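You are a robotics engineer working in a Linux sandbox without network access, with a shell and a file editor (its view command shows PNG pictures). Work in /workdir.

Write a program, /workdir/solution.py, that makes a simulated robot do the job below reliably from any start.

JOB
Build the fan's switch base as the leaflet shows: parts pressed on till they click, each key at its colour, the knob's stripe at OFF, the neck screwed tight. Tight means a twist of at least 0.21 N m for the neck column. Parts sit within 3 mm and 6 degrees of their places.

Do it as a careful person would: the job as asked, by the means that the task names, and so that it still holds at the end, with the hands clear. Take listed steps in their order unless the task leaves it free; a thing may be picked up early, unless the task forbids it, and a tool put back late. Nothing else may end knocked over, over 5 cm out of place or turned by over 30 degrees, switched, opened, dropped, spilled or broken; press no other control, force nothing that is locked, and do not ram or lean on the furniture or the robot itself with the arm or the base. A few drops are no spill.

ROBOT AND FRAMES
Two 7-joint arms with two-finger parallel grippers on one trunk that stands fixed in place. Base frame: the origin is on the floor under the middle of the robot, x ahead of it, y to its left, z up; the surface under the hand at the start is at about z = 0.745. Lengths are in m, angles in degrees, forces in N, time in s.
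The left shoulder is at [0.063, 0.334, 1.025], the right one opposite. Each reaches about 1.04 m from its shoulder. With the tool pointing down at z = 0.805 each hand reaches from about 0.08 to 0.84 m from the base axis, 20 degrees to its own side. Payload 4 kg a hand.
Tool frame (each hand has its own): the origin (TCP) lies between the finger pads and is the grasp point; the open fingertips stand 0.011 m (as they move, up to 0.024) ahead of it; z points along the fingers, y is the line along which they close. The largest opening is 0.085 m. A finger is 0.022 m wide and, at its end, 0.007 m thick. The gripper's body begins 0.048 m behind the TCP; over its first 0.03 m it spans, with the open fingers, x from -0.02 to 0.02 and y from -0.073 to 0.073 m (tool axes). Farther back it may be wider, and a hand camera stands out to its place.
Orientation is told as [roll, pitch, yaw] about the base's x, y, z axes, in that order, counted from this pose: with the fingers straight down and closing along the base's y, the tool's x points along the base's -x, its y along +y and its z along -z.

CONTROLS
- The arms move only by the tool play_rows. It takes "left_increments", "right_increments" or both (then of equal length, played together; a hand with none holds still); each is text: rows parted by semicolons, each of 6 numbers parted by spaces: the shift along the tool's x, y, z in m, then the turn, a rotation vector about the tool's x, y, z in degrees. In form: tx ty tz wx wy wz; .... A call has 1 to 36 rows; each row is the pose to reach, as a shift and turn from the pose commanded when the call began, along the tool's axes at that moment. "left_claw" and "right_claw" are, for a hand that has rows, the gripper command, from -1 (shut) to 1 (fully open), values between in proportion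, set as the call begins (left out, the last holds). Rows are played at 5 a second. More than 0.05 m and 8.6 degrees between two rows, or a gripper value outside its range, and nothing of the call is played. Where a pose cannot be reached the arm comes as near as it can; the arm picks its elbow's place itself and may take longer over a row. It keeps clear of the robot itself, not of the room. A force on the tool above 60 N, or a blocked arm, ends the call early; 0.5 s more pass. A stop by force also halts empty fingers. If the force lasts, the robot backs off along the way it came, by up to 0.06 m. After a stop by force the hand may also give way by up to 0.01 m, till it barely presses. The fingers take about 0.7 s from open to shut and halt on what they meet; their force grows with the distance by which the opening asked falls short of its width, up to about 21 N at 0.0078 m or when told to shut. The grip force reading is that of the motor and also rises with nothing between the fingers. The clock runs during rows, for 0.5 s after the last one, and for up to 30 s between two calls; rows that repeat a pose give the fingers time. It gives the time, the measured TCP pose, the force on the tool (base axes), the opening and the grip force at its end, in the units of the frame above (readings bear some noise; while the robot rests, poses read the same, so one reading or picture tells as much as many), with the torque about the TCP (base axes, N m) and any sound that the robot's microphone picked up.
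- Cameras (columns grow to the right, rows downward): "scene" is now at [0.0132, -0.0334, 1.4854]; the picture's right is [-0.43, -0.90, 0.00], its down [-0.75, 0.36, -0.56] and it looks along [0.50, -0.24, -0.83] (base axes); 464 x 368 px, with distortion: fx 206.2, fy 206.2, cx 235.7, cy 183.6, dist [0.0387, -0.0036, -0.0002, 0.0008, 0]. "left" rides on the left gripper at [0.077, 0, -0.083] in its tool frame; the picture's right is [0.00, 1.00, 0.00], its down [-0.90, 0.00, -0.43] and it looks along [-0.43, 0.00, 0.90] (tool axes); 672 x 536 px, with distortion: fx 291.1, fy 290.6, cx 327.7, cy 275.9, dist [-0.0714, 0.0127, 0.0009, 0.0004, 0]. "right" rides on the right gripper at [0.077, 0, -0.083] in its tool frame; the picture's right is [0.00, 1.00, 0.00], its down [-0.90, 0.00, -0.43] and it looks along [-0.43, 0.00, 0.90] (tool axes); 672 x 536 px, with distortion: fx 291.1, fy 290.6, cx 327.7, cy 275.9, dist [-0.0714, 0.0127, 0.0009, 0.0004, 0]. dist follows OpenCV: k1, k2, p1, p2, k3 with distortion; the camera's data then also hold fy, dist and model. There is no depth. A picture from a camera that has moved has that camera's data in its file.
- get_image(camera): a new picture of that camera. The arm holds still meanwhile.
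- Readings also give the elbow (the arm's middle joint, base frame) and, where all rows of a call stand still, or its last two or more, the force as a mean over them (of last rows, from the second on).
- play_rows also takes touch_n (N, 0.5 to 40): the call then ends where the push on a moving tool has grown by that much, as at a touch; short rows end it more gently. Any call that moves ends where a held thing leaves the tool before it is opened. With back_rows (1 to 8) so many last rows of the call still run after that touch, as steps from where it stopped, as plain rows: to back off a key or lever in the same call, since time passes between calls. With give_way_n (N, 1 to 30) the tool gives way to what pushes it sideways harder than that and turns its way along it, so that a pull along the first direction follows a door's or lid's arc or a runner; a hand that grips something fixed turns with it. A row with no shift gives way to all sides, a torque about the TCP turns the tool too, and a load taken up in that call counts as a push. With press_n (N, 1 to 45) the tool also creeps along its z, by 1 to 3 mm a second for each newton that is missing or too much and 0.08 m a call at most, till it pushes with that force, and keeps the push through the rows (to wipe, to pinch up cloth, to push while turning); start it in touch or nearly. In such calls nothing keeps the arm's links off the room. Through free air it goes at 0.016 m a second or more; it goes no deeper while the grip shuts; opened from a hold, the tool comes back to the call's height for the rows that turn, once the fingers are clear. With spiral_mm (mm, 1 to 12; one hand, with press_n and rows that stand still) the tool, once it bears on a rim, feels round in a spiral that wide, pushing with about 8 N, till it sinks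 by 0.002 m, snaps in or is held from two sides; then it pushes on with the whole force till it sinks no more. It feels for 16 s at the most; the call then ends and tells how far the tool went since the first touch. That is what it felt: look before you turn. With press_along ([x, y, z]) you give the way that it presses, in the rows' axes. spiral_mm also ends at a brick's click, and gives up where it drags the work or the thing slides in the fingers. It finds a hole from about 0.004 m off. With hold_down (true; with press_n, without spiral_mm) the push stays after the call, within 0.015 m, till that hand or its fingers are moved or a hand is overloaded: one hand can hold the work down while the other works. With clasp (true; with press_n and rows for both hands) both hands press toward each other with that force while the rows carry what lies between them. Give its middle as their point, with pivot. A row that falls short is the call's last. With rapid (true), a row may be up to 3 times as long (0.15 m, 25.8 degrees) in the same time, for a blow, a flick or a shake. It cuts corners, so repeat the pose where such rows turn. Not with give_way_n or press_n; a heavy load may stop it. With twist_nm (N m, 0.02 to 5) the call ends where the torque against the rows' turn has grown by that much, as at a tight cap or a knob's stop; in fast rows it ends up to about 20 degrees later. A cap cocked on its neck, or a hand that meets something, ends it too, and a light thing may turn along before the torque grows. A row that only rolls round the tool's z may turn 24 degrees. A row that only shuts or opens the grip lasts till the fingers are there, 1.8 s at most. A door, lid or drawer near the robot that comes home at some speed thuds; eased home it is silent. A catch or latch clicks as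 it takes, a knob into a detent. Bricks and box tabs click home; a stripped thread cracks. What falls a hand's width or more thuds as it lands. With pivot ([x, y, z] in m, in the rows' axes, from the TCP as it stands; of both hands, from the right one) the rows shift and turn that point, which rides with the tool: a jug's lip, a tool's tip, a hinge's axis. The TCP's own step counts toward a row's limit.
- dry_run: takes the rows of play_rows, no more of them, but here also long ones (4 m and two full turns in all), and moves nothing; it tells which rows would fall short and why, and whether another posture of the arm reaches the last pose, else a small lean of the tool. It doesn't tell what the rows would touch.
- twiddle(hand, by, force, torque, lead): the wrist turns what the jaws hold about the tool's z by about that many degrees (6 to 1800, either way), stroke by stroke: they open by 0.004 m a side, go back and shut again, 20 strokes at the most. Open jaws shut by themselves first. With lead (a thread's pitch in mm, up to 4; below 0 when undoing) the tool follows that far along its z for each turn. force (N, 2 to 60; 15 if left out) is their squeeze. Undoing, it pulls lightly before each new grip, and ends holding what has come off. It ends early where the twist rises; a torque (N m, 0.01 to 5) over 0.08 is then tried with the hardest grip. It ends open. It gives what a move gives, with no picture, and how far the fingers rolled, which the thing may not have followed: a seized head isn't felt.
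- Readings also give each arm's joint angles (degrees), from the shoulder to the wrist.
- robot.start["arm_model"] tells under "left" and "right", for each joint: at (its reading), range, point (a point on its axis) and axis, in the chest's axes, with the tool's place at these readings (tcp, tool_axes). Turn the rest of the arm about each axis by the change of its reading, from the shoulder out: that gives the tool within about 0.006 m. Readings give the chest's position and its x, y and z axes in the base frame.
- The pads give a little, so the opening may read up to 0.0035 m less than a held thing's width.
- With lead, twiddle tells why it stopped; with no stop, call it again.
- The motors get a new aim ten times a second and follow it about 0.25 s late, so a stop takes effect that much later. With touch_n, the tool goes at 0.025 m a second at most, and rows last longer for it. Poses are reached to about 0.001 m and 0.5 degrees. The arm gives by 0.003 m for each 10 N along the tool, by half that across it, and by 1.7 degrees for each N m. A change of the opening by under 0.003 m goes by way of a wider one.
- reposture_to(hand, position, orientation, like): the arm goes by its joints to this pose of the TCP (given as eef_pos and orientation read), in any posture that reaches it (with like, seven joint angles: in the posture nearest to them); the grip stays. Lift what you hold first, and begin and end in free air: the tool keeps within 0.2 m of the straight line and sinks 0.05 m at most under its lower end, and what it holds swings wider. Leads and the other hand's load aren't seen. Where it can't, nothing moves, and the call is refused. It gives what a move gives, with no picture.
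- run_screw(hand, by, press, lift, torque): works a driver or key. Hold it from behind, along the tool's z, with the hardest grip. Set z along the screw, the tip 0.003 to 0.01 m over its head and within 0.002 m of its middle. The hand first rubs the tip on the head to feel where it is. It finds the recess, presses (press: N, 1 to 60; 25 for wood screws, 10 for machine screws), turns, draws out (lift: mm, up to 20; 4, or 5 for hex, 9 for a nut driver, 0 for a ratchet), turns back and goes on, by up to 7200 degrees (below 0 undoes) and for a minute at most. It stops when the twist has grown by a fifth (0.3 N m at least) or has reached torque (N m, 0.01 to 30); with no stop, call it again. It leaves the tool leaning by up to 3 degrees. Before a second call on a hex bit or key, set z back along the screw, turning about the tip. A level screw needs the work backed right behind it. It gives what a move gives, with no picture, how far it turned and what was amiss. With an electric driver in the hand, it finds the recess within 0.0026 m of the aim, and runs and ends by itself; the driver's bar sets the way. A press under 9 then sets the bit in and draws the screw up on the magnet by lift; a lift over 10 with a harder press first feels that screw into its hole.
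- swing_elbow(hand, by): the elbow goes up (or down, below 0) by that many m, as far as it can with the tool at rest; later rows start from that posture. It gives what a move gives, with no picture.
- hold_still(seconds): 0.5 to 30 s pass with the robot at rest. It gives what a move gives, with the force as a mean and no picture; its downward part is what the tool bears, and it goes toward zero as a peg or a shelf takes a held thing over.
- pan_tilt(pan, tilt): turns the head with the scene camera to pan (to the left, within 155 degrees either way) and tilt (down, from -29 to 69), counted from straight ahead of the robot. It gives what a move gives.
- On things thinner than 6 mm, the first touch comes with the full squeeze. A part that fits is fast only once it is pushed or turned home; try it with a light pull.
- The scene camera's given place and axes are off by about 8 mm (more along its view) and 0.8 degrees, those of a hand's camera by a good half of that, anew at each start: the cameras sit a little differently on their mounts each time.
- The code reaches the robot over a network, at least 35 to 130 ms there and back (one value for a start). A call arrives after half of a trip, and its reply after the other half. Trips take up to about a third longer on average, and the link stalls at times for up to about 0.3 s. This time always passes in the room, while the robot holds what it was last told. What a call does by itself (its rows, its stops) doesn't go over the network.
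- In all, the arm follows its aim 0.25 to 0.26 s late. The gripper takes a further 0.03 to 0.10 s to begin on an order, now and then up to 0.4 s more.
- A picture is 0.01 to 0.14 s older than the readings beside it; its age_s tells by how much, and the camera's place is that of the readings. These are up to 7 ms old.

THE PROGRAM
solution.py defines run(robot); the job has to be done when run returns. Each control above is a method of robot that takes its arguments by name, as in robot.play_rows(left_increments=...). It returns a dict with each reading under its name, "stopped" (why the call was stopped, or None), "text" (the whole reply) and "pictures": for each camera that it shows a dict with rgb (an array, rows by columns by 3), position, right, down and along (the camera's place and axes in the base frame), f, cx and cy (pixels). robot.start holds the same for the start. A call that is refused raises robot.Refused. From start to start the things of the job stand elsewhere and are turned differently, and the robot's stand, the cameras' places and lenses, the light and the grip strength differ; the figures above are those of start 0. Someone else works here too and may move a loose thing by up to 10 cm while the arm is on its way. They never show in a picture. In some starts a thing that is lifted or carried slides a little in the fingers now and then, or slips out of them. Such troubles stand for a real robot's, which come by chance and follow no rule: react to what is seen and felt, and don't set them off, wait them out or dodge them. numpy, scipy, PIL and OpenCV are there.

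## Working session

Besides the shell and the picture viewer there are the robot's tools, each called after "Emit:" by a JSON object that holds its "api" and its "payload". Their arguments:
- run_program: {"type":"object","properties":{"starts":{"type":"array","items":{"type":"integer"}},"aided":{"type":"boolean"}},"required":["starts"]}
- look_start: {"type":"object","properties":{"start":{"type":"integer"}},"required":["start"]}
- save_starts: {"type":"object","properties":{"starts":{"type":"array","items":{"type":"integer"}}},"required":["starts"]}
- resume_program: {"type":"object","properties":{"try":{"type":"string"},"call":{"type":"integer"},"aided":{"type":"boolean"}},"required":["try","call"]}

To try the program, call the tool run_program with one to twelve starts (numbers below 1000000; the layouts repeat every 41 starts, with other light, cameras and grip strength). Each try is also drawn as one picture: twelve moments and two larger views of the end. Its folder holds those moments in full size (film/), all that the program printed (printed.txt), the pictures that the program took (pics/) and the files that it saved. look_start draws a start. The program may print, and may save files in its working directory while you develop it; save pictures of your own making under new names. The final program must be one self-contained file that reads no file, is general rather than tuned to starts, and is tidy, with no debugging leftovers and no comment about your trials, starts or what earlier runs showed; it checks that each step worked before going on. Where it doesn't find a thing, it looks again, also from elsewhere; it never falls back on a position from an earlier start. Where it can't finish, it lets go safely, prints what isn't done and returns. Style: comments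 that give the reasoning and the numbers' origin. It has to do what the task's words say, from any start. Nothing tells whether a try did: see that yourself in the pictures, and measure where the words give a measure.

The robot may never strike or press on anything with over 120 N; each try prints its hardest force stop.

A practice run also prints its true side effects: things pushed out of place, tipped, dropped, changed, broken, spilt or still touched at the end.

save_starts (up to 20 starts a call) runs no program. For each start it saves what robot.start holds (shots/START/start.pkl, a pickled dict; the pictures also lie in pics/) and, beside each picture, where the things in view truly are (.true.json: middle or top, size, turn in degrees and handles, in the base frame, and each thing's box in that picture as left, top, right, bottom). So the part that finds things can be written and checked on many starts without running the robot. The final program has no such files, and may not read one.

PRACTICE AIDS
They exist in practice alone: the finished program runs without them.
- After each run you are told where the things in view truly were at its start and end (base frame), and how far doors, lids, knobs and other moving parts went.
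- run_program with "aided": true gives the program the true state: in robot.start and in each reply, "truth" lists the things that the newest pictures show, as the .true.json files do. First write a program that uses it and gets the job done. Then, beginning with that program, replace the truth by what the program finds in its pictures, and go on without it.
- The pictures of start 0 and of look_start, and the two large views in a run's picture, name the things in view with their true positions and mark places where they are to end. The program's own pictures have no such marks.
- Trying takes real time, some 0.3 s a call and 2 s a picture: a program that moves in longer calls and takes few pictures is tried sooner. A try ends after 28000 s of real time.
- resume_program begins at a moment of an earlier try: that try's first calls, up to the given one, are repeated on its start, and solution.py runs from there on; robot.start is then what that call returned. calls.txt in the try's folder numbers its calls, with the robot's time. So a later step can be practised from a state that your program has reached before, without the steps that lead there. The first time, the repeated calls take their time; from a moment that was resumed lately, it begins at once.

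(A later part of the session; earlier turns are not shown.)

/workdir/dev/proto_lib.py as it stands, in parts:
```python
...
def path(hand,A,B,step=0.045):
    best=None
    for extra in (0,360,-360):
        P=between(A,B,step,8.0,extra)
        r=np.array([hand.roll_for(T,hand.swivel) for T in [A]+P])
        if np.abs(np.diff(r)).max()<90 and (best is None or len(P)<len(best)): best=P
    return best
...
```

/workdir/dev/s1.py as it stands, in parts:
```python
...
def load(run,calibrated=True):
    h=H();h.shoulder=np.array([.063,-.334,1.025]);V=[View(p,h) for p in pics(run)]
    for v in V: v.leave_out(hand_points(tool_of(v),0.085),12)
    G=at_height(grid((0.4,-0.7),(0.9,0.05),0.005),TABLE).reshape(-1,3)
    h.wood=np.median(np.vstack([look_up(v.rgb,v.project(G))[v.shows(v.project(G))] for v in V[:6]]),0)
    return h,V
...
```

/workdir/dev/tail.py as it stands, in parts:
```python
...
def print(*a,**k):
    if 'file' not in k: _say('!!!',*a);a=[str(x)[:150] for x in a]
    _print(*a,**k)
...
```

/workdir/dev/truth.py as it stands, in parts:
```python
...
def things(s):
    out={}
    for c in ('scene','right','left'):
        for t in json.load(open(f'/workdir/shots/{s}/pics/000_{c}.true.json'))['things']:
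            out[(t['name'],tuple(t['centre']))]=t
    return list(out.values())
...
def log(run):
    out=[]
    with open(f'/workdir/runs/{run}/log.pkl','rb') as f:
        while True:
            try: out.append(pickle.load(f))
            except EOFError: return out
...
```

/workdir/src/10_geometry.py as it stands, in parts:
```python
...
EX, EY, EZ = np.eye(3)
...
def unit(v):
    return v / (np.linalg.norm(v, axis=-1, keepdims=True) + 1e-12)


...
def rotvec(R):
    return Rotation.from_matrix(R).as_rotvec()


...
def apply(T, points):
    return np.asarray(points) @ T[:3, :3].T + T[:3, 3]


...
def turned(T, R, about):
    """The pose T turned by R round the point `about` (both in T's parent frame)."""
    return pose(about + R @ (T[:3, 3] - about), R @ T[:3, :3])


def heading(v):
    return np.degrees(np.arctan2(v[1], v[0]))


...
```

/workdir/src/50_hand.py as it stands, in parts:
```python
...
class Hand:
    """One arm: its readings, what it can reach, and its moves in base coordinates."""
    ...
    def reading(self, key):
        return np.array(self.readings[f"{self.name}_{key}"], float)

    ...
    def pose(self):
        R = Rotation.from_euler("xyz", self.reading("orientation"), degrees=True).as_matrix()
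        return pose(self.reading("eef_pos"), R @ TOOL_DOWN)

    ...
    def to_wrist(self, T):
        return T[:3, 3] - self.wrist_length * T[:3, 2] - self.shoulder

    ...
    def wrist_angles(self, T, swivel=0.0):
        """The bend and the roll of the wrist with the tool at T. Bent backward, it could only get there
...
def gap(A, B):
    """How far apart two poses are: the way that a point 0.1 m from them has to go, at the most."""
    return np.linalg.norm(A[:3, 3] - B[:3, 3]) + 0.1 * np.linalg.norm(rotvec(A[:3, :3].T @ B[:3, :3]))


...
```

Emit:
{"api": "run_program", "payload": {"starts": [72,33], "aided": true}}

```text
start 72: the program ran to its end; ended at 17 s after 8 calls; force stops 0; side effects: none; picture: runs/023_start72/film.png
truly, at the start (base frame, m): iron ballast weight middle [0.658, -0.111, 0.765], turned 30.0 degrees; top panel middle [0.711, -0.545, 0.764], turned -90.0 degrees; capacitor middle [0.79, -0.341, 0.766], turned -118.0 degrees; key switch block middle [0.498, -0.276, 0.772], turned -39.0 degrees; clockwork timer middle [0.691, -0.002, 0.774], turned 66.0 degrees; neck column middle [0.841, -0.055, 0.787], turned -141.0 degrees; speed key middle [0.505, -0.589, 0.756], turned 8.0 degrees; speed key middle [0.492, -0.45, 0.752], turned -139.0 degrees; speed key middle [0.484, -0.718, 0.752], turned -76.0 degrees; speed key middle [0.435, -0.493, 0.752], turned -61.0 degrees; timer knob middle [0.646, -0.189, 0.762], turned 49.0 degrees; lamp lens middle [0.608, -0.048, 0.761], turned 17.0 degrees; desk fan foot middle [0.663, -0.33, 0.785], turned -90.0 degrees; switch parts board middle [0.663, -0.33, 0.749], turned -90.0 degrees; yellow t-shirt middle [0.611, 0.208, 0.777], its own corners (two of the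 hem, then the upper outer ends) [[0.59, 0.265, 0.746], [0.637, 0.215, 0.746], [0.601, 0.102, 0.749], [0.575, 0.18, 0.746]], the middle of its top edge [0.578, 0.193, 0.804], 18% lying open
truly, at the end (base frame, m): iron ballast weight middle [0.658, -0.111, 0.765], turned 30.0 degrees; top panel middle [0.711, -0.545, 0.764], turned -90.0 degrees; capacitor middle [0.79, -0.341, 0.766], turned -118.0 degrees; key switch block middle [0.498, -0.276, 0.772], turned -39.0 degrees; clockwork timer middle [0.691, -0.002, 0.774], turned 66.0 degrees; neck column middle [0.841, -0.055, 0.787], turned -141.0 degrees; speed key middle [0.505, -0.589, 0.756], turned 8.0 degrees; speed key middle [0.492, -0.45, 0.752], turned -139.0 degrees; speed key middle [0.484, -0.718, 0.752], turned -76.0 degrees; speed key middle [0.435, -0.493, 0.752], turned -61.0 degrees; timer knob middle [0.646, -0.189, 0.762], turned 49.0 degrees; lamp lens middle [0.608, -0.048, 0.761], turned 17.0 degrees; desk fan foot middle [0.663, -0.33, 0.785], turned -90.0 degrees; switch parts board middle [0.663, -0.33, 0.749], turned -90.0 degrees
True (np.float64(104.19343233472492), np.float64(138.07640180361727))
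False (np.float64(143.5308428980499), np.float64(117.28834361415011))
the arm has no way to there

start 33: the program ran to its end; ended at 18 s after 9 calls; force stops 0; side effects: none; picture: runs/023_start33/film.png
truly, at the start (base frame, m): iron ballast weight middle [0.484, -0.232, 0.765], turned 174.0 degrees; top panel middle [0.661, -0.495, 0.764], turned -90.0 degrees; capacitor middle [0.719, -0.303, 0.766], turned 89.0 degrees; key switch block middle [0.542, 0.06, 0.774], turned -113.0 degrees; clockwork timer middle [0.606, -0.137, 0.774], turned -87.0 degrees; neck column middle [0.579, -0.068, 0.796], turned 146.0 degrees; speed key middle [0.556, -0.615, 0.761], turned -111.0 degrees; speed key middle [0.38, -0.408, 0.752], turned 15.0 degrees; speed key middle [0.435, -0.673, 0.752], turned -48.0 degrees; speed key middle [0.532, -0.507, 0.761], turned 29.0 degrees; timer knob middle [0.724, -0.212, 0.762], turned -17.0 degrees; lamp lens middle [0.724, -0.098, 0.761], turned 8.0 degrees; desk fan foot middle [0.613, -0.28, 0.785], turned -90.0 degrees; switch parts board middle [0.613, -0.28, 0.749], turned -90.0 degrees; yellow t-shirt middle [0.561, 0.258, 0.777], its own corners (two of the hem, then the upper outer ends) [[0.54, 0.315, 0.746], [0.587, 0.265, 0.746], [0.551, 0.152, 0.749], [0.525, 0.23, 0.746]], the middle of its top edge [0.528, 0.243, 0.804], 18% lying open
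truly, at the end (base frame, m): iron ballast weight middle [0.484, -0.232, 0.765], turned 174.0 degrees; top panel middle [0.661, -0.495, 0.764], turned -90.0 degrees; key switch block middle [0.542, 0.06, 0.774], turned -113.0 degrees; clockwork timer middle [0.606, -0.137, 0.774], turned -87.0 degrees; neck column middle [0.579, -0.068, 0.796], turned 146.0 degrees; speed key middle [0.556, -0.615, 0.761], turned -111.0 degrees; speed key middle [0.38, -0.408, 0.752], turned 15.0 degrees; speed key middle [0.435, -0.673, 0.752], turned -48.0 degrees; speed key middle [0.532, -0.507, 0.761], turned 29.0 degrees; timer knob middle [0.724, -0.212, 0.762], turned -17.0 degrees; lamp lens middle [0.724, -0.098, 0.761], turned 8.0 degrees; desk fan foot middle [0.613, -0.28, 0.785], turned -90.0 degrees; switch parts board middle [0.613, -0.28, 0.749], turned -90.0 degrees; switch base leaflet middle [0.873, -0.259, 0.878], turned -88.0 degrees; yellow t-shirt middle [0.561, 0.258, 0.777], its own corners (two of the hem, then the upper outer ends) [[0.54, 0.315, 0.746], [0.587, 0.265, 0.746], [0.551, 0.152, 0.749], [0.525, 0.23, 0.746]], the middle of its top edge [0.528, 0.243, 0.804], 18% lying open
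True (np.float64(104.33230850765227), np.float64(137.4870502798467))
False (np.float64(143.475204182982), np.float64(116.9047515094619))
the arm has no way to there
```

```bash
cd /workdir/runs; ls 023_start72/pics 023_start33/pics; python - <<'EOF'
import cv2,glob,numpy as np
rows=[]
for r in ('023_start72','023_start33'):
    F=[f for f in sorted(glob.glob(r+'/pics/*.png')) if '/000_' not in f]
    rows.append(np.hstack([cv2.resize(cv2.imread(f),(580,460)) for f in F[:3]]))
cv2.imwrite('/tmp/o.png',np.vstack(rows))
EOF
```

```text
023_start33/pics:
000_left.json
000_left.png
000_right.json
000_right.png
000_scene.json
000_scene.png
006_scene.json
006_scene.png
008_scene.json
008_scene.png
010_right.json
010_right.png

023_start72/pics:
000_left.json
000_left.png
000_right.json
000_right.png
000_scene.json
000_scene.png
005_scene.json
005_scene.png
007_scene.json
007_scene.png
009_right.json
009_right.png
```

View /tmp/o.png

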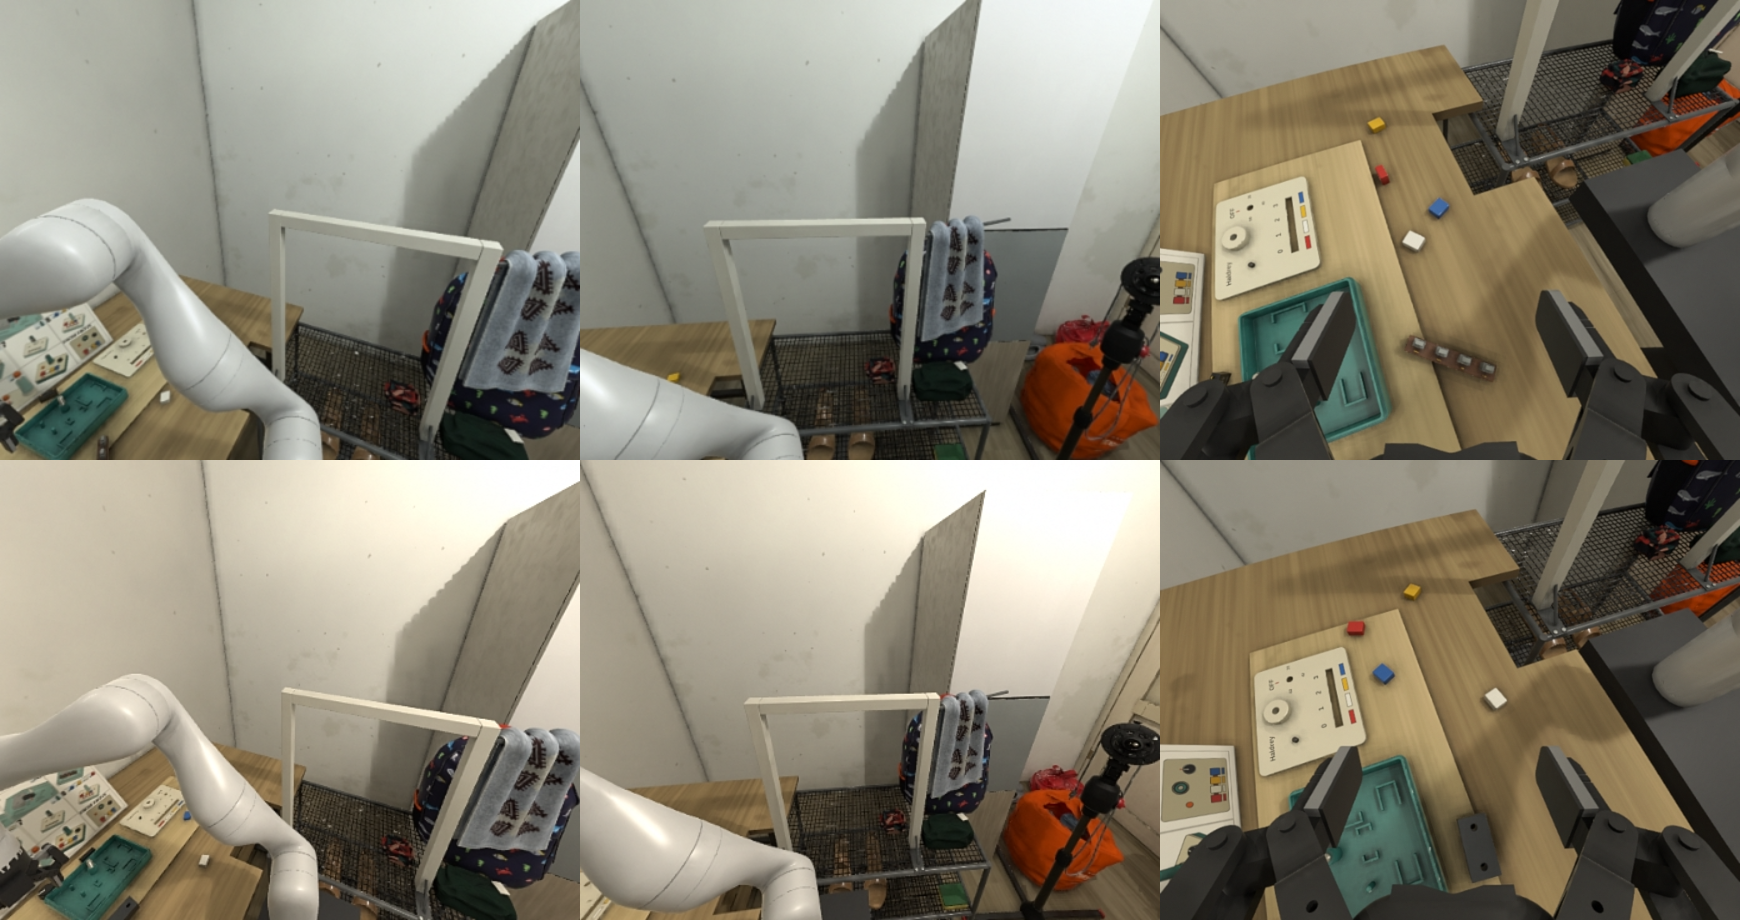

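```bash
cd /workdir/runs; python - <<'EOF'
import cv2,json,numpy as np,glob
np.set_printoptions(precision=3,suppress=True)
def ray(f,u,v,scale):
    c=json.load(open(f));K=np.array([[c['f'],0,c['cx']],[0,c['fy'],c['cy']],[0,0,1]])
    q=cv2.undistortPoints(np.array([[[u*scale,v*scale]]],float),K,np.array(c['dist'],float))[0,0]
    d=np.c_[c['right'],c['down'],c['along']]@np.r_[q,1];return np.array(c['position']),d/np.linalg.norm(d)
def meet(a,b):
    t=np.linalg.solve(np.c_[a[1][:2],-b[1][:2]],(b[0]-a[0])[:2]);return a[0]+t[0]*a[1],b[0]+t[1]*b[1]
s,h=0.8,672/580
for run,S1,S2,H,top,end,hp,hp2 in (('023_start72','005','007','009',(275,210),(490,243),(365,70),(545,40)),('023_start33','006','008','010',(288,229),(490,262),(407,70),(560,70))):
    a=ray(f'{run}/pics/{S1}_scene.json',*top,s);b=ray(f'{run}/pics/{H}_right.json',*hp,h);print(run,'front post',meet(a,b))
    a=ray(f'{run}/pics/{S1}_scene.json',*end,s);b=ray(f'{run}/pics/{H}_right.json',*hp2,h);print(run,'rear post',meet(a,b))
EOF
cd ../dev; python - <<'EOF'
from lib import *
import collections
C=collections.Counter()
for s in range(41):
    f=[t for t in things(s) if t['name'] in('desk fan foot','switch parts board')]
    if f: C[tuple(np.round(f[0]['centre'][:2],3))]+=1
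print(C)
EOF
```

```text
023_start72 front post (array([ 0.227, -0.644,  1.306]), array([ 0.227, -0.644,  0.856]))
023_start72 rear post (array([-0.205, -0.642,  1.298]), array([-0.205, -0.642,  0.849]))
023_start33 front post (array([ 0.181, -0.6  ,  1.284]), array([ 0.181, -0.6  ,  0.874]))
023_start33 rear post (array([-0.25 , -0.593,  1.284]), array([-0.25 , -0.593,  0.808]))
Counter({(np.float64(0.613), np.float64(-0.28)): 13, (np.float64(0.713), np.float64(-0.28)): 8, (np.float64(0.663), np.float64(-0.28)): 4, (np.float64(0.663), np.float64(-0.33)): 3, (np.float64(0.713), np.float64(-0.33)): 2, (np.float64(0.613), np.float64(-0.38)): 1, (np.float64(0.713), np.float64(-0.38)): 1})
```

```bash
cd /workdir/dev; cat > /tmp/t.py <<'EOF'
import sys;sys.path.insert(0,'/workdir/dev')
from lib import *
import os
class Fake:
    def __init__(s,st): s.start=st
rows=[]
for run in ['019_start33','019_start37','019_start39','021_start66','021_start67','021_start71','021_start72']:
    L=log(run);h=Hand(Fake(L[0][2]),'right',dict(L[0][2]));f=[t for t in things(int(run.split('start')[1])%41) if t['name'] in('desk fan foot','switch parts board')]
    prev=None
    for i,(n,k,r,t) in enumerate(L[1:],1):
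        if 'right_elbow' not in r: continue
        h.readings.update(r);T=h.pose;w=h.to_wrist(T)
        if prev is None or gap(prev,T)>0.05 or n=='swing_elbow':
            rows.append((run[-2:],i,n[:5],h.swivel,heading(w),np.linalg.norm(w),*h.wrist_angles(T),*h.reading('joint angles')))
        prev=T
R=np.array([r[3:] for r in rows]);print(np.percentile(R[:,0],[0,2,10,25,50,75,90,98,100]).round())
for r in sorted(rows,key=lambda r:r[4])[:45]: print(r[:3],np.round(r[3:],2).tolist())
m=L[0][2]['arm_model']['right'];print(m['range'],np.array(m['point']))
EOF
python /tmp/t.py | sed 's/\.[0-9][0-9]*,/,/g'
```

```text
[-75. -29. -16.  -9.   0.  11.  17.  29.  48.]
('33', 190, 'play_') [0, -42, 0, 44, 3, -42, 42, 0, 92, -0, 44, -4.4]
('72', 171, 'play_') [-2, -42, 0, 53, 32, -40, 50, 4, 75, -4, 54, -30.2]
('72', 319, 'play_') [14, -40, 0, 18, -133, -63, 28, -28, 126, 12, 16, 87.4]
('67', 172, 'play_') [11, -39, 0, 15, -41, -52, 32, -17, 124, -39, 7, 11.7]
('72', 213, 'play_') [12, -38, 0, 28, -85, -53, 34, -20, 107, 4, 28, 63.4]
('72', 207, 'play_') [22, -36, 0, 71, -71, -47, 55, -23, 67, 5, 71, 57.7]
('72', 210, 'play_') [19, -35, 0, 66, -76, -46, 57, -21, 69, 1, 66, 63.0]
('33', 82, 'play_') [14, -35, 0, 66, 5, -41, 61, -15, 51, 12, 67, -14.4]
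('67', 170, 'play_') [14, -35, 0, 22, -129, -55, 30, -26, 114, 29, 25, 97.6]
('33', 75, 'play_') [-20, -34, 0, 65, 98, -26, 63, 24, 52, -23, 68, -87.8]
('72', 169, 'play_') [-8, -32, 0, 26, 69, -22, 36, 16, 105, -6, 26, -50.2]
('67', 154, 'play_') [2, -31, 0, 31, -33, -35, 22, -4, 125, 2, 32, 29.8]
('37', 1, 'play_') [-16, -31, 0, 76, 147, -12, 27, 32, 78, -14, 78, -135.5]
('33', 188, 'play_') [-8, -30, 0, 20, 76, -17, 31, 19, 118, -10, 19, -47.8]
('33', 206, 'play_') [-11, -29, 0, 54, 78, -21, 49, 16, 77, -15, 55, -69.5]
('67', 101, 'swing') [16, -29, 0, 51, -125, -41, 41, -22, 75, 10, 52, 111.2]
('67', 100, 'play_') [21, -29, 0, 51, -125, -44, 42, -27, 75, 15, 52, 107.5]
('39', 1, 'play_') [-15, -29, 0, 81, 149, -11, 26, 31, 73, -13, 83, -138.6]
('37', 45, 'play_') [-15, -28, 0, 75, -1, 0, 18, 41, 89, -12, 76, 14.4]
('37', 77, 'play_') [-11, -28, 0, 74, -1, -3, 17, 34, 89, -10, 75, 11.8]
('67', 3, 'play_') [-7, -28, 0, 75, -1, -10, 17, 24, 88, -7, 76, 8.3]
('37', 4, 'play_') [-0, -28, 0, 75, -1, -26, 16, 3, 88, -1, 75, 2.0]
('33', 56, 'play_') [-3, -28, 0, 75, -1, -21, 16, 10, 88, -3, 75, 3.9]
('72', 2, 'play_') [-7, -28, 0, 75, -1, -12, 17, 22, 88, -6, 76, 7.3]
('39', 3, 'play_') [0, -27, 0, 75, -1, -27, 16, 2, 88, -0, 75, 1.5]
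('66', 3, 'play_') [-2, -27, 0, 75, -1, -21, 16, 10, 88, -2, 75, 3.4]
('71', 3, 'play_') [-2, -27, 0, 75, -1, -20, 16, 11, 88, -3, 75, 4.0]
('33', 3, 'play_') [-2, -27, 0, 75, -1, -20, 16, 10, 88, -3, 75, 4.1]
('33', 1, 'play_') [-21, -27, 0, 81, 150, -4, 29, 41, 73, -18, 84, -135.9]
('37', 94, 'play_') [-8, -27, 0, 75, -0, -11, 16, 23, 88, -6, 75, 7.4]
('67', 156, 'play_') [14, -26, 0, 30, -105, -43, 34, -23, 116, 23, 33, 81.6]
('72', 215, 'play_') [9, -26, 0, 48, -62, -33, 45, -11, 85, 10, 50, 53.3]
('72', 105, 'play_') [21, -26, 0, 56, -121, -37, 47, -24, 63, 14, 57, 106.9]
('72', 106, 'swing') [11, -26, 0, 56, -121, -33, 46, -14, 63, 5, 56, 112.2]
('33', 79, 'play_') [-25, -25, 0, 47, 128, -10, 53, 32, 69, -24, 50, -107.6]
('33', 80, 'swing') [-11, -25, 0, 47, 128, -18, 51, 15, 69, -5, 47, -119.6]
('66', 189, 'play_') [-1, -25, 0, 50, 28, -24, 45, 2, 84, -2, 50, -27.5]
('71', 1, 'play_') [-15, -25, 0, 81, 153, 0, 19, 38, 81, -11, 83, -142.3]
('72', 321, 'play_') [21, -22, 0, 33, -143, -46, 39, -32, 111, 33, 39, 111.9]
('37', 14, 'play_') [4, -22, 0, 50, -1, -26, 30, -6, 75, 3, 50, -1.7]
('67', 13, 'play_') [-6, -22, 0, 49, -1, -14, 30, 13, 76, -10, 50, 8.2]
('37', 55, 'play_') [-15, -22, 0, 49, -1, -6, 31, 28, 77, -21, 51, 16.3]
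('66', 13, 'play_') [0, -22, 0, 49, -1, -22, 30, 0, 76, -1, 49, 1.7]
('33', 66, 'play_') [-0, -22, 0, 49, -2, -22, 30, 1, 76, -1, 49, 1.9]
('37', 104, 'play_') [-5, -22, 0, 49, -1, -15, 30, 12, 76, -10, 50, 8.0]
[[-175, 175.0], [-126, 126.0], [-175, 175.0], [2, 145.0], [-175, 175.0], [-117, 117.0], [-175, 175.0]] [[ 0.06 -0.33 -0.13]
 [ 0.06 -0.34  0.  ]
 [ 0.11 -0.33  0.2 ]
 [ 0.16 -0.31  0.41]
 [ 0.33 -0.41  0.36]
 [ 0.42 -0.46  0.34]
 [ 0.42 -0.46  0.17]]
```

```bash
cd /workdir/dev; cat > drift.py <<'EOF'
from lib import *
import os,pickle
class Fake:
    def __init__(s,st): s.start=st
class Arm:
    def __init__(s,st):
        m=st['arm_model']['right'];C=pose(st['chest position'],np.array(st['chest axes']).T)
        s.P=apply(C,np.array(m['point']));s.A=np.array(m['axis'])@C[:3,:3].T;s.q0=np.radians(m['at']);s.T0=C@pose(m['tcp'],np.array(m['tool_axes']).T)
    def fk(s,q):
        M=np.eye(4);P=[];A=[]
        for p,a,d in zip(s.P,s.A,q-s.q0):
            P.append(apply(M,p));A.append(M[:3,:3]@a);M=M@turned(np.eye(4),cv2.Rodrigues(unit(a)*d)[0],p)
        T=M@s.T0;P=np.array(P);A=np.array(A);return T,np.vstack([np.cross(A,T[:3,3]-P).T,A.T]),P
    def swivel(s,q):
        T,J,P=s.fk(q);line=unit(P[5]-P[1]);e=P[3]-P[1];up=unit(EZ-line[2]*line);return np.degrees(np.arctan2(np.cross(line,up)@e,up@e))
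    def follow(s,q,poses,W=np.ones(7)):
        for G in poses:
            for _ in range(2):
                T,J,P=s.fk(q);e=np.r_[G[:3,3]-T[:3,3],rotvec(G[:3,:3]@T[:3,:3].T)];Jw=J*W
                q=q+W*(Jw.T@np.linalg.solve(Jw@Jw.T+1e-5*np.eye(6),e))
        return q
def moves(run):
    L=log(run);a=Arm(L[0][2]);q=np.radians(L[0][2]['right_joint angles']);out=[]
    for i,(n,k,r,t) in enumerate(L[1:],1):
        if 'right_elbow' not in r: continue
        q1=np.radians(r['right_joint angles'])
        if n=='play_rows' and 'right_increments' in k and not r['stopped']:
            R=np.array([[float(x) for x in row.split()] for row in k['right_increments'].split(';')]);T=a.fk(q)[0]
            out.append((i,q,[T@pose(x[:3],cv2.Rodrigues(np.radians(x[3:]))[0]) for x in R],q1))
        q=q1
    return a,out
if __name__=='__main__':
    X=[]
    for run in ['019_start33','019_start39','021_start66','021_start67','021_start72']:
        a,M=moves(run)
        for i,q,P,q1 in M:
            qp=a.follow(q,P);X.append((int(run[-2:]),i,len(P),a.swivel(q),a.swivel(qp),a.swivel(q1),*np.degrees(q1)))
    X=np.array(X);d=X[:,5]-X[:,4];print(np.percentile(d,[0,2,10,50,90,98,100]))
    for x in X[(X[:,0]==72)&(X[:,2]>6)][:45]: print(np.round(x).astype(int))
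EOF
python drift.py
```

```text
[-1.06 -0.68 -0.28 -0.    0.27  0.74 23.67]
[ 72   2  21 -13  -8  -8 -12  17  22  88  -6  76   7]
[72  4  9 -8 -2 -2 12 16  6 88 -1 76  2]
[ 72   6   9  -2   4   4  35  16 -11  89   3  75  -3]
[72  8  8  4  4  3 30 30 -5 77  3 49 -1]
[72 10 10  3 -1 -1  7 30  3 76 -3 50  2]
[ 72  12  10  -1  -5  -5 -16  30  10  76  -8  50   6]
[ 72  14  12  -5 -10 -10  -7  50  14  52 -31  88 -65]
[ 72  16  13 -10  -4  -4  11  24  10 106  -1  33 -12]
[72 18 15 -4  6  6  9 50 -5 51 25 87 69]
[ 72  20   9   6   8   8 -17  37 -11  84  -2  53  55]
[ 72  22   8   8   7   7   7  40 -10  93   5  32  42]
[ 72  24  10   7  20  20  11  58 -22  57  20  68  89]
[ 72  26   8  20  20  20  11  60 -22  59  21  64  88]
[72 30 20 20 -2 -2  5 55  3 59 -3 66 -2]
[ 72  40   7  -1 -10  -9   4  67  12  37  -8  70 -26]
[ 72  42   9  -9  -9  -9   4  68  12  39  -8  66 -26]
[ 72  46  13  -9  -9  -9  35  44  15  92  -6  40 -51]
[  72   52   14   -9  -25  -25   42   48   35   86  -31   56 -118]
[  72   54    8  -25  -25  -25   41   50   34   88  -33   52 -116]
[ 72  58  10 -25 -21 -21  12  54  27  70 -24  62 -74]
[ 72  63   8 -19 -20 -20  12  54  25  69 -23  62 -75]
[ 72  71   8 -20 -13 -13  41  26  30 122 -22  22 -86]
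[ 72  73   9 -13  -5  -5  14  30  10 114  -9  30 -37]
[ 72  75  14  -5  -4  -4  14  36   9 115 -11  22 -36]
[ 72  79  13  -5 -18 -18  13  49  24  79 -22  56 -75]
[  72   87   12  -18  -26  -25   47   59   30   51  -20   62 -116]
[  72   92   12  -20  -20  -20   32   73   23   27  -22   82 -136]
[ 72  96  30 -20  16  17 -13  58 -18  60  17  65  84]
[ 72 105   8  17  20  20 -38  48 -24  64  14  58 107]
[ 72 110   9  15  13  12 -19  76  -9  20   9  84 107]
[ 72 114  12  13   8   8  -7  40 -11  88   9  53  83]
[ 72 116   8   8  10  10  -4  56 -10  53   9  72  85]
[ 72 123   8  10   7   7  13  64  -6  36   2  65  45]
[ 72 127  18  12  13  13  10  70 -12  41  -7  45  39]
[ 72 131  14  13  22  22  -6  40 -35 124  -7   0  53]
[ 72 134   7  23  20  20  -8  32 -37 121  -8  10  50]
[ 72 139  16   3   3   2  31  40  -3  99   2  41  31]
[ 72 143  14   3  -7  -6   3  54   8  50  -7  76  23]
[  72  149    7  -18  -18  -18    7   54   23   44  -18   85 -104]
[ 72 151   7 -18 -13 -13  29  34  24 100  -6  36 -96]
[ 72 153   7 -13  -8  -8  12  27  19 125  -7  16 -80]
[  72  155    9   -8  -15  -15    1   39   25  106  -24   41 -102]
[  72  157    8  -15  -15  -14   -1   42   22  106  -24   37 -101]
[ 72 161  10 -14  -9  -9   9  45  14  78 -12  58 -84]
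[ 72 169  11 -10  -8  -9 -22  36  16 105  -7  26 -50]
```

```bash
cd /workdir
dev/L 021_start67 152 192 150 | grep -v "search\|spot"; dev/L 021_start66 222 240 150
```

```text
152 400 x4 p=[569.5 -265.6 855.9] F=[-0.5 0.3 0.6] w=31.5 sw=4 
153 400 foot share 0.48 at [613.5 -280.3 821.5] yaw -90.1 tilt 0 | ERR [0.5 -0.3 0. ] dyaw -0.1 tt 0
153 400 inspect ok apart 0.9 at [567.9 -265.6 805. ] yaw 88.8 tilt 0 | ERR [-0.1 -0.6 0. ] dyaw -1.2 tt 0
153 400 === yellow key
153 400 -- take
154 404 x11 {'claw': 1.0} p=[339.8 -504.1 839.6] F=[-0.5 0. -0.3] w=85.1 sw=3 
155 404 grasp SEAT w=28 open=44 lean=0 skew=0 cost=0.3 tip=[0. 0. 2.5] room=17.2
156 408 x12 {'claw': 0.03} p=[401.3 -505.4 801.8] F=[-0.4 -0.1 -0.5] w=44.5 sw=14 
158 411 x8 {'touch_n': 4} p=[401.6 -504.6 770.9] F=[-0.5 -0.2 0.1] w=44.5 sw=13 
159 412 x1 {'claw': -1.0} p=[401.5 -504.6 771. ] F=[1. 0.6 0.9] w=28.0 sw=13 
161 413 x4 p=[401.1 -505.2 796.5] F=[-0.4 -0.6 0.5] w=28.0 sw=14 
161 413 -- seat
162 416 x11 p=[568.2 -293.3 842. ] F=[0.1 0.8 0.4] w=28.0 sw=19 
163 416 hold ok=True n=43 moved [0. 0. 0.] [0. 0. 0.] at [568.2 -294. 823. ] yaw 89.9 tilt 0 | ERR [0.2 -1. -0. ] dyaw -0.1 tt 0
163 416 foot share 0.60 at [613.4 -280.1 821.5] yaw -89.9 tilt 0 | ERR [0.4 -0.1 0. ] dyaw 0.1 tt 0
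164 418 x4 {'touch_n': 2.5} p=[568. -293.8 836.4] F=[-0.7 -0.1 0.1] w=28.0 sw=19 
165 421 x10 {'touch_n': 2.5} p=[568.7 -294.4 825.3] F=[0.1 -0.3 1.1] w=28.0 sw=19 TOUCH row 8 
165 421 sink True off [0.3 -0.4 1.3]
165 421 -- finish
166 423 x10 {'touch_n': 12} p=[568.2 -294.8 824. ] F=[0.2 0.5 0.2] w=28.0 sw=19 TOUCH row 8 {'heard': 'snap'}
166 423 push True
167 424 x1 {'claw': -0.01} p=[568.1 -294.8 823.9] F=[0.4 -0.2 0.2] w=42.2 sw=19 
168 425 x4 p=[568.1 -294.5 854. ] F=[0.9 0.3 0. ] w=42.2 sw=20 
169 425 foot share 0.62 at [613.4 -279.9 821.5] yaw -89.9 tilt 0 | ERR [0.4 0.1 0. ] dyaw 0.1 tt 0
169 425 inspect ok apart 0.5 at [568.1 -294.6 805. ] yaw 90.8 tilt 0 | ERR [0.1 -0.6 0. ] dyaw -0.2 tt 0
169 425 === red key
169 425 -- take
170 429 x11 {'claw': 1.0} p=[443.5 -594.3 849.2] F=[0. 0.2 -0.5] w=85.4 sw=15 
171 429 grasp SEAT w=28 open=44 lean=0 skew=0 cost=3.9 tip=[0. 0. 6.5] room=30.0
172 435 x22 {'claw': 0.03} p=[443.7 -550.4 811. ] F=[-0.4 -0.4 0.3] w=44.4 sw=11 
174 438 x9 {'touch_n': 4} p=[454.6 -546. 780.6] F=[-0.9 -0.6 0.1] w=44.4 sw=12 
175 439 x1 {'claw': -1.0} p=[454.4 -545.8 780.6] F=[0.3 -0.4 0.8] w=27.9 sw=12 
177 440 x4 p=[454.6 -545.4 805.2] F=[-0.1 -0.1 0.9] w=27.9 sw=8 
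177 440 -- seat
178 446 x23 p=[569.1 -235.7 845.1] F=[0.5 0. -0.4] w=27.9 sw=13 
179 446 hold ok=True n=41 moved [0. 0. 0.] [0. 0. 0.] at [569. -235.9 821.3] yaw -90.2 tilt 0 | ERR [-0. 0.1 0.3] dyaw -0.2 tt 2
179 446 foot share 0.64 at [613.5 -280.4 821.5] yaw -89.9 tilt 0 | ERR [0.5 -0.4 0. ] dyaw 0.1 tt 0
180 448 x4 {'touch_n': 1.5} p=[569.3 -237.4 841. ] F=[-0.2 0. -0.9] w=27.9 sw=13 
181 450 x19 {'touch_n': 1.5} p=[568.5 -236.5 835.3] F=[-1.1 -0.2 -0.5] w=27.9 sw=11 TOUCH row 8 
182 458 x4 {'press_n': 4, 'spiral_mm': 3} p=[567.4 -237.4 830.6] F=[-0.3 0.8 0.7] w=27.9 sw=13 stopped in row 4 (right hand): it sank and bears again,
182 458 sink True off [-1. -0.6 1.8]
182 458 -- finish
183 459 x1 {'claw': -0.01} p=[567.4 -237.4 830.5] F=[0.7 0.6 0.1] w=41.8 sw=13 
184 460 x4 p=[567.2 -237.5 860.6] F=[-0.4 0. 0.9] w=41.8 sw=13 
185 460 foot share 0.59 at [613.1 -280.2 821.5] yaw -89.9 tilt 0 | ERR [0.1 -0.2 0. ] dyaw 0.1 tt 0
185 460 inspect ok apart 1.2 at [567.6 -237.8 805. ] yaw -90.1 tilt 0 | ERR [-0.4 -0.8 -1. ] dyaw -0.1 tt 0
186 465 x14 p=[567.9 -280.7 866.6] F=[0.1 0.2 0.3] w=41.8 sw=-2 
187 466 x4 {'claw': -0.47} p=[568. -280. 865.1] F=[-0.1 0.2 -0.2] w=22.7 sw=-2 
188 468 x4 p=[568.1 -280.1 842.3] F=[-0.2 -0.3 -0.1] w=23.2 sw=-3 
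189 470 x12 {'touch_n': 1.5} p=[568.6 -280.3 836. ] F=[-0.1 0. 0.3] w=23.2 sw=-2 TOUCH row 8 
190 472 x10 {'touch_n': 12} p=[568.9 -280.2 835.9] F=[-1.2 0.6 1.4] w=23.2 sw=-2 TOUCH row 7 
191 474 x12 {'touch_n': 16} p=[568.9 -280.2 835.9] F=[-0.6 -0.1 1. ] w=23.2 sw=-2 TOUCH row 10 
192 477 x14 {'touch_n': 20} p=[568.6 -280.4 836. ] F=[-1.7 -0.1 1.9] w=23.2 sw=-2 TOUCH row 12 
192 477 Traceback (most recent call last):
222 509 x8 {'touch_n': 4} p=[541.4 -508.5 780.2] F=[0.2 0.5 -0.2] w=44.5 sw=-22 
223 510 x1 {'claw': -1.0} p=[541.5 -508.8 780.6] F=[-0.6 0.4 -0.6] w=28.1 sw=-22 
225 512 x4 p=[541.7 -509. 806. ] F=[0.4 0.4 -0.6] w=28.1 sw=-23 
225 512 -- seat
226 515 x14 p=[618.4 -322.6 841.4] F=[0.4 -0.1 0.3] w=28.1 sw=-10 
227 515 hold ok=True n=42 moved [0. 0. 0.] [0. 0. 0.] at [618.5 -322.5 821.8] yaw 89.9 tilt 0 | ERR [-0.5 0.5 -0.2] dyaw 0.9 tt 1
227 515 foot share 0.60 at [663.7 -279.7 821.5] yaw -89.9 tilt 0 | ERR [0.7 0.3 0. ] dyaw 0.1 tt 0
228 517 x4 {'touch_n': 1.5} p=[617.7 -323.6 836.6] F=[0.8 -0.7 0.4] w=28.1 sw=-9 
229 521 x18 {'touch_n': 1.5} p=[618.4 -323.7 825.5] F=[0.3 0.9 0.5] w=28.1 sw=-9 TOUCH row 13 
229 521 sink True off [-0.3 -0.4 0.9]
229 521 -- finish
230 522 x1 {'claw': -0.00} p=[618.4 -323.7 825.4] F=[-0.9 -0.7 0.4] w=42.1 sw=-9 
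231 523 x4 p=[618.2 -322.5 855.5] F=[0.9 -0.6 0.6] w=42.1 sw=-10 
232 523 foot share 0.59 at [663.4 -280. 821.5] yaw -90.0 tilt 0 | ERR [0.4 0. 0. ] dyaw 0.0 tt 0
232 523 inspect ok apart 1.4 at [618.3 -322.1 805. ] yaw 90.1 tilt 0 | ERR [0.3 0.9 -1. ] dyaw 0.1 tt 0
233 528 x16 p=[618.6 -279.7 854.5] F=[-0.2 0.3 -0.8] w=42.1 sw=6 
234 530 x4 {'claw': 0.88} p=[618.7 -279.9 853.3] F=[-0.2 -0.5 0.9] w=80.0 sw=6 
235 531 x4 p=[617.8 -279.8 830.7] F=[-0.3 0.2 0.5] w=80.0 sw=7 
236 533 x12 {'touch_n': 1.5} p=[618.4 -279.8 826.3] F=[-0.1 0.5 1.2] w=80.0 sw=6 TOUCH row 7 
237 537 x14 {'touch_n': 20} p=[618.3 -279.8 825.1] F=[-0.8 -0.6 3.1] w=80.0 sw=6 TOUCH row 14 {'heard': 'snap, snap'}
237 537 Traceback (most recent call last):
```

```bash
cd /workdir/dev; python - <<'EOF'
from truth import log
L=log('021_start67')
for i,(n,k,r,t) in enumerate(L):
    if r.get('heard'): print(i,r['heard'],{a:b for a,b in k.items() if 'incre' not in a},(r['stopped'] or '')[:250])
for i in (169,179,185):
    print(i,[(t['name'][:10],t['centre'],t['tilt']) for t in L[i][2]['truth'] if 'key' in t['name']])
for run in ('021_start66','021_start72','021_start71'):
    print(run,[(i,r['heard']) for i,(n,k,r,t) in enumerate(log(run)) if r.get('heard')])
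EOF
grep -h "twidd" /workdir/runs/021*/steps.txt | cut -c1-330; cat /workdir/runs/021_start67/printed.txt | head; ls /workdir/runs/021_start67
```

```text
63 snap {'press_n': 8, 'spiral_mm': 3} stopped in row 4 (right hand): it sank and bears again, or is held from two sides; the commanded pose is now the measured one
80 snap {'press_n': 8, 'spiral_mm': 3} stopped in row 4 (right hand): it sank and bears again, or is held from two sides; the commanded pose is now the measured one
96 snap {'press_n': 8, 'spiral_mm': 3} stopped in row 4 (right hand): it sank and bears again, or is held from two sides; the commanded pose is now the measured one
150 snap {'touch_n': 12} stopped in row 7 (right hand): the force on the tool changed by as much as was asked; the commanded pose now lies on the row's line, as far along as the tool got
166 snap {'touch_n': 12} stopped in row 8 (right hand): the force on the tool changed by as much as was asked; the commanded pose now lies on the row's line, as far along as the tool got
182 pop {'press_n': 4, 'spiral_mm': 3} stopped in row 4 (right hand): it sank and bears again, or is held from two sides; the commanded pose is now the measured one
169 [('key switch', [0.571, -0.28, 0.785], 0), ('speed key', [0.464, -0.546, 0.758], 22), ('speed key', [0.568, -0.265, 0.805], 0), ('speed key', [0.568, -0.294, 0.805], 0), ('speed key', [0.507, -0.466, 0.761], 0)]
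179 [('key switch', [0.571, -0.28, 0.785], 0), ('speed key', [0.569, -0.236, 0.821], 2), ('speed key', [0.568, -0.265, 0.805], 0), ('speed key', [0.568, -0.294, 0.805], 0), ('speed key', [0.507, -0.466, 0.761], 0)]
185 [('key switch', [0.571, -0.28, 0.784], 0), ('speed key', [0.568, -0.237, 0.806], 0), ('speed key', [0.568, -0.266, 0.805], 0), ('speed key', [0.568, -0.295, 0.805], 0), ('speed key', [0.507, -0.466, 0.761], 0)]
021_start66 [(51, 'snap'), (78, 'snap'), (95, 'snap'), (183, 'snap'), (199, 'snap'), (237, 'snap, snap')]
021_start72 [(67, 'snap'), (83, 'snap'), (101, 'snap'), (165, 'snap'), (195, 'snap'), (338, 'snap, pop')]
021_start71 [(82, 'snap'), (97, 'snap')]
153   352   twidd x1 {'by': 1700, 'force': 30, 'torque': 0.28, 'lead': 1.5} p=[ 703.  -279.7  865.2] F=[-0.4 -0.4 -0.2] w=44.4 q6,7=76,-162 sw=-29  {'fingers rolled': 1000.0}
154   404   twidd x1 {'by': 700.0, 'force': 30, 'torque': 0.28, 'lead': 1.5} p=[ 702.8 -279.6  863.7] F=[-0.3 -0.6  0.6] w=44.4 q6,7=73,-27 sw=-3 the twist at the wrist rose to the torque asked for {'fingers rolled': 449.0}
131   312   twidd x1 {'by': 1700, 'force': 30, 'torque': 0.28, 'lead': 1.5} p=[ 652.6 -279.7  865. ] F=[-0.1  0.1 -0.7] w=44.9 q6,7=70,-161 sw=-32  {'fingers rolled': 970.0}
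132   366   twidd x1 {'by': 730.0, 'force': 30, 'torque': 0.28, 'lead': 1.5} p=[ 653.4 -280.   863.9] F=[-0.1  0.2 -0.1] w=44.4 q6,7=65,-56 sw=-9 the twist at the wrist rose to the torque asked for {'fingers rolled': 476.0}
147   342   twidd x1 {'by': 1700, 'force': 30, 'torque': 0.28, 'lead': 1.5} p=[ 705.9 -334.5  864.5] F=[ 0.5 -0.3 -0.3] w=44.2 q6,7=77,-166 sw=-30  {'fingers rolled': 920.0}
148   398   twidd x1 {'by': 780.0, 'force': 30, 'torque': 0.28, 'lead': 1.5} p=[ 705.9 -334.9  863.4] F=[-0.1 -0.2  0.5] w=44.2 q6,7=76,-103 sw=-17 the twist at the wrist rose to the torque asked for {'fingers rolled': 491.0}
Traceback (most recent call last):
  File "solution.py", line 1867, in run
    try: _run(robot if hasattr(type(robot),'replay') else _Rec(robot))
         ~~~~^^^^^^^^^^^^^^^^^^^^^^^^^^^^^^^^^^^^^^^^^^^^^^^^^^^^^^^^^
  File "solution.py", line 1787, in run
    step()
calls.txt
film
film.png
log.pkl
pics
printed.txt
solution.py
steps.txt
```

```bash
cd /workdir; cat dev/state.py; cat /tmp/exp1.py; grep -n "^ *1[78][0-9]" runs/021_start67/calls.txt | cut -c1-160 | sed -n 8,18p; grep -h "spiral" runs/020_start33/steps.txt runs/021_start66/steps.txt runs/021_start72/steps.txt| cut -c1-200 | sed 's/q6,7.*sw=//' | head -30
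```

```text
# python state.py RUN CALL [extra tails]: builds solution.py that goes on from that call (must be where an assemble begins, or give a tail with its own _rest(job))
import sys,pickle,base64,zlib,subprocess
from replay import *
run,call=sys.argv[1],int(sys.argv[2]);F=[]
def hook(g):
    ad=g['Lookout'].add_to_foot
    def add(s,p,seat): F.append((p.name,seat));ad(s,p,seat)
    g['Lookout'].add_to_foot=add
import os
cache=f'/tmp/state_{run}_{call}.pkl'
if not os.path.exists(cache):
    g,j,loc=replay(run,call,own=True,hook=hook);h=j.hand;S=j.scene
    st=dict(T={t.name:t.T for t in S.things},fitted=F,scene={k:getattr(S,k) for k in ('board','cloth','bench','beyond')},hand={k:getattr(h,k) for k in ('mount_error','wood','aim')},
        seats={k.name:k.seat for k in j.keys},readings={k:v for k,v in h.readings.items() if k not in('truth','pictures')},start={k:v for k,v in h.robot.start.items() if k not in ('truth','pictures')},call=call)
    pickle.dump(st,open(cache,'wb'))
st=pickle.load(open(cache,'rb'));print([f[0] for f in st['fitted']])
open('/tmp/resume_tail.py','w').write(f'''
import base64,zlib
_ST=_pk.loads(zlib.decompress(base64.b64decode({base64.b64encode(zlib.compress(pickle.dumps(st)))!r})))
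_init=Job.__init__
def _restore(j,robot):
    robot.start=_ST['start'];_init(j,robot);j.hand.readings.update(_ST['readings']);P={{t.name:t for t in j.scene.things}};_S['n']=_ST['call']
    for k,v in _ST['scene'].items(): setattr(j.scene,k,v)
    for k,v in _ST['hand'].items(): setattr(j.hand,k,v)
    for k,v in _ST['T'].items(): P[k].T=v
    for k,v in _ST['seats'].items(): P[k].seat=v
    for k,seat in _ST['fitted']: j.lookout.add_to_foot(P[k],seat);j.to_do.remove(P[k])
Job.__init__=_restore
Job.build=lambda j:_rest(j)
''')
subprocess.run(['python','/workdir/dev/build.py','/workdir/dev/tail.py','/tmp/resume_tail.py']+sys.argv[3:],cwd='/workdir')
def _rest(j):
    h=j.hand
    for k in j.keys:
        if k in j.to_do: j.assemble(k)
    def tell(w):
        _say('   >>',w,'ori',np.round(h.reading('orientation'),2).tolist(),'tq',np.round(h.reading('ft_torque'),2).tolist(),'tips z',round(1000*(h.pose[2,3]-fingertip(h.width)-j.foot.T[2,3]),2))
    T=j.foot.T@pose((0,-0.045,0.058+fingertip(0.080)),tool_axes(-90))
    j.go(shifted(T,0.03*EZ),0.080);h.move(between(h.aim,shifted(T,0.006*EZ),0.008));tell('over');h.picture();h.heard=''
    h.feel(-0.012*EZ,1.5,0.001);tell('touch')
    for f in (6,12,18,24,30):
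        h.feel(-(0.005+0.00055*f)*EZ,f,0.0012);tell(f'push {f}');h.picture() if f in (18,30) else 0
    h.slide(0.02*EZ,0.01);h.picture()
    for p in j.outside: j.assemble(p)
177:177 440.5 s play_rows
178:178 445.7 s play_rows
179:179 445.8 s get_image
180:180 448.0 s play_rows
181:181 450.2 s play_rows
182:182 457.9 s play_rows
183:183 458.9 s play_rows
184:184 460.2 s play_rows
185:185 460.3 s get_image
186:186 464.7 s play_rows
187:187 466.0 s play_rows
 51   106   play_ x4 {'press_n': 8, 'spiral_mm': 3} p=[ 661.4 -281.8  798. ] F=[ 0.2 -0.1  0.7] w=12.8 -15 stopped in row 4 (right hand): it sank and bears again, or is held from two si
 95   192   play_ x4 {'press_n': 8, 'spiral_mm': 3} p=[ 683.5 -332.7  797.8] F=[ 0.3 -0.8 -0.2] w=39.8 14 stopped in row 4 (right hand): it sank and bears again, or is held from two side
 67   133   play_ x4 {'press_n': 8, 'spiral_mm': 3} p=[ 665.  -336.   797.8] F=[-0.6  0.8  0.8] w=12.8 -19 stopped in row 4 (right hand): it sank and bears again, or is held from two si
 83   159   play_ x4 {'press_n': 8, 'spiral_mm': 3} p=[ 624.5 -333.8  795.2] F=[-1.3 -0.3  0.5] w=20.1 -18 stopped in row 4 (right hand): it sank and bears again, or is held from two si
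100   196   play_ x4 {'press_n': 8, 'spiral_mm': 3} p=[ 682.8 -388.1  799.7] F=[-4.1 -2.1  1.8] w=39.9 16 stopped in row 4 (right hand): it sank and bears again, or is held from two side
195   472   play_ x4 {'press_n': 8, 'spiral_mm': 3} p=[ 620.3 -347.4  826.5] F=[ 0.3 -1.4 -0.7] w=27.9 -9 stopped in row 4 (right hand): it sank and bears again, or is held from two sid
225   536   play_ x4 {'press_n': 4, 'spiral_mm': 3} p=[ 624.2 -288.7  831.6] F=[-0.4  0.1  4.5] w=27.9 19  
231   560   play_ x4 {'press_n': 4, 'spiral_mm': 3} p=[ 622.2 -291.6  831.9] F=[ 0.7 -0.6  3.2] w=27.9 20  
237   584   play_ x4 {'press_n': 4, 'spiral_mm': 3} p=[ 621.6 -291.7  831.5] F=[0.6 0.4 3.5] w=27.9 19  
255   627   play_ x4 {'press_n': 4, 'spiral_mm': 3} p=[ 625.2 -287.7  830.8] F=[-1.2  2.1  4.6] w=28.2 18  
261   651   play_ x4 {'press_n': 4, 'spiral_mm': 3} p=[ 622.7 -291.6  830.9] F=[-1.4  0.2  5.7] w=28.2 18  
267   676   play_ x4 {'press_n': 4, 'spiral_mm': 3} p=[ 625.2 -287.6  830.7] F=[0.  0.9 3.1] w=28.2 18  
285   718   play_ x4 {'press_n': 4, 'spiral_mm': 3} p=[ 625.6 -287.6  829.8] F=[-1.9  1.1  5.4] w=27.7 18  
291   743   play_ x4 {'press_n': 4, 'spiral_mm': 3} p=[ 622.  -291.9  829.7] F=[ 0.9 -0.1  3.7] w=27.7 17  
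297   767   play_ x4 {'press_n': 4, 'spiral_mm': 3} p=[ 621.4 -292.3  829.9] F=[1.3 0.9 4. ] w=27.7 18  
315   810   play_ x4 {'press_n': 4, 'spiral_mm': 3} p=[ 625.  -285.2  831.1] F=[0.6 1.8 3.5] w=28.1 17  
```

```bash
cd /workdir; tail -32 runs/014_start34/solution.py | cut -c1-220; cat runs/014_start34/printed.txt | cut -c1-170 | head -70
```

```text
    return r['truth'],View(r['pictures'][hand.name],hand)

def hands(robot):
    now=robot.start;robot.start=S0;R=dict(S0);h=Hand(robot,'right',R);L=Hand(robot,'left',R)
    h.call('hold_still',seconds=0.5);h.aim=h.pose;L.aim=L.pose
    return h,L
def short(tr,*names): return [(t['name'],t['centre'],t.get('yaw'),t.get('tilt'),t.get('foot_top_z')) for t in tr if t['name'] in names]
T0=[{'name': 'iron ballast weight', 'centre': [0.63, -0.043, 0.765], 'yaw': -41.0, 'tilt': 0, 'foot_top_z': [0.754, 0.776]}, {'name': 'top panel', 'centre': [0.661, -0.495, 0.764], 'yaw': -90.0, 'tilt': 0, 'foot_top_z': 
S0={'stopped': None, 'clock': 0.0, 'left_eef_pos': [0.3757, -0.0194, 1.0456], 'left_orientation': [0.0, 0.0, 0.0], 'left_force': [0.1, 0.0, 1.0], 'left_ft_torque': [-0.01, 0.02, 0.02], 'left_width': 0.085, 'left_grasp_fo
def run(robot):
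    robot=Rec(robot);h,L=hands(robot)
    F=pose([0.6112,-0.2808,0.754],turn(EZ,-89))
    B=h.pose
    def ramp(forces,until,**k):
        for n in forces:
            r=h.play([h.aim]*4,press_n=n,**k);say(f'  press{n}',r.get('right_mean force'),h.reading('ft_torque'),r.get('heard'),np.round(apply(inv(F),h.pose[:3,3])*1000,1))
            if until in r.get('heard',''): return True
    def over(x,z,y=-45):
        T=pose(apply(F,[x*MM,y*MM,z*MM+0.024]),B[:3,:3])
        h.play(between(h.aim,shifted(T,EZ*0.02),0.03)+between(shifted(T,EZ*0.02),shifted(T,EZ*0.004),0.02),opening=0)
        r=h.play(between(h.aim,shifted(T,-EZ*0.004),0.0005),touch_n=1.5);say('on',x,r.get('heard'),bool(r['stopped']))
    def off():
        r=h.play(between(h.aim,shifted(h.aim,EZ*0.035),0.02));h.aim=h.pose;say('off',r.get('heard'))
    def reseat():
        over(14.5,51);ramp((2,3,4,5,7,12),'snap');off()
    reseat()
    over(43.5,51);p=ramp((3,4,5,6,7,8,10,12,16,20),'pop',give_way_n=1);off()
    if p: reseat()
    over(-43.5,58);p=ramp((2,3,4,5,6,7,8,10),'pop',give_way_n=1);off()
    if p: reseat()
    over(-25,58);p=ramp((4,5,6,7,8,9,10,12,14,18),'pop',give_way_n=1);off()
    if p: reseat()
```

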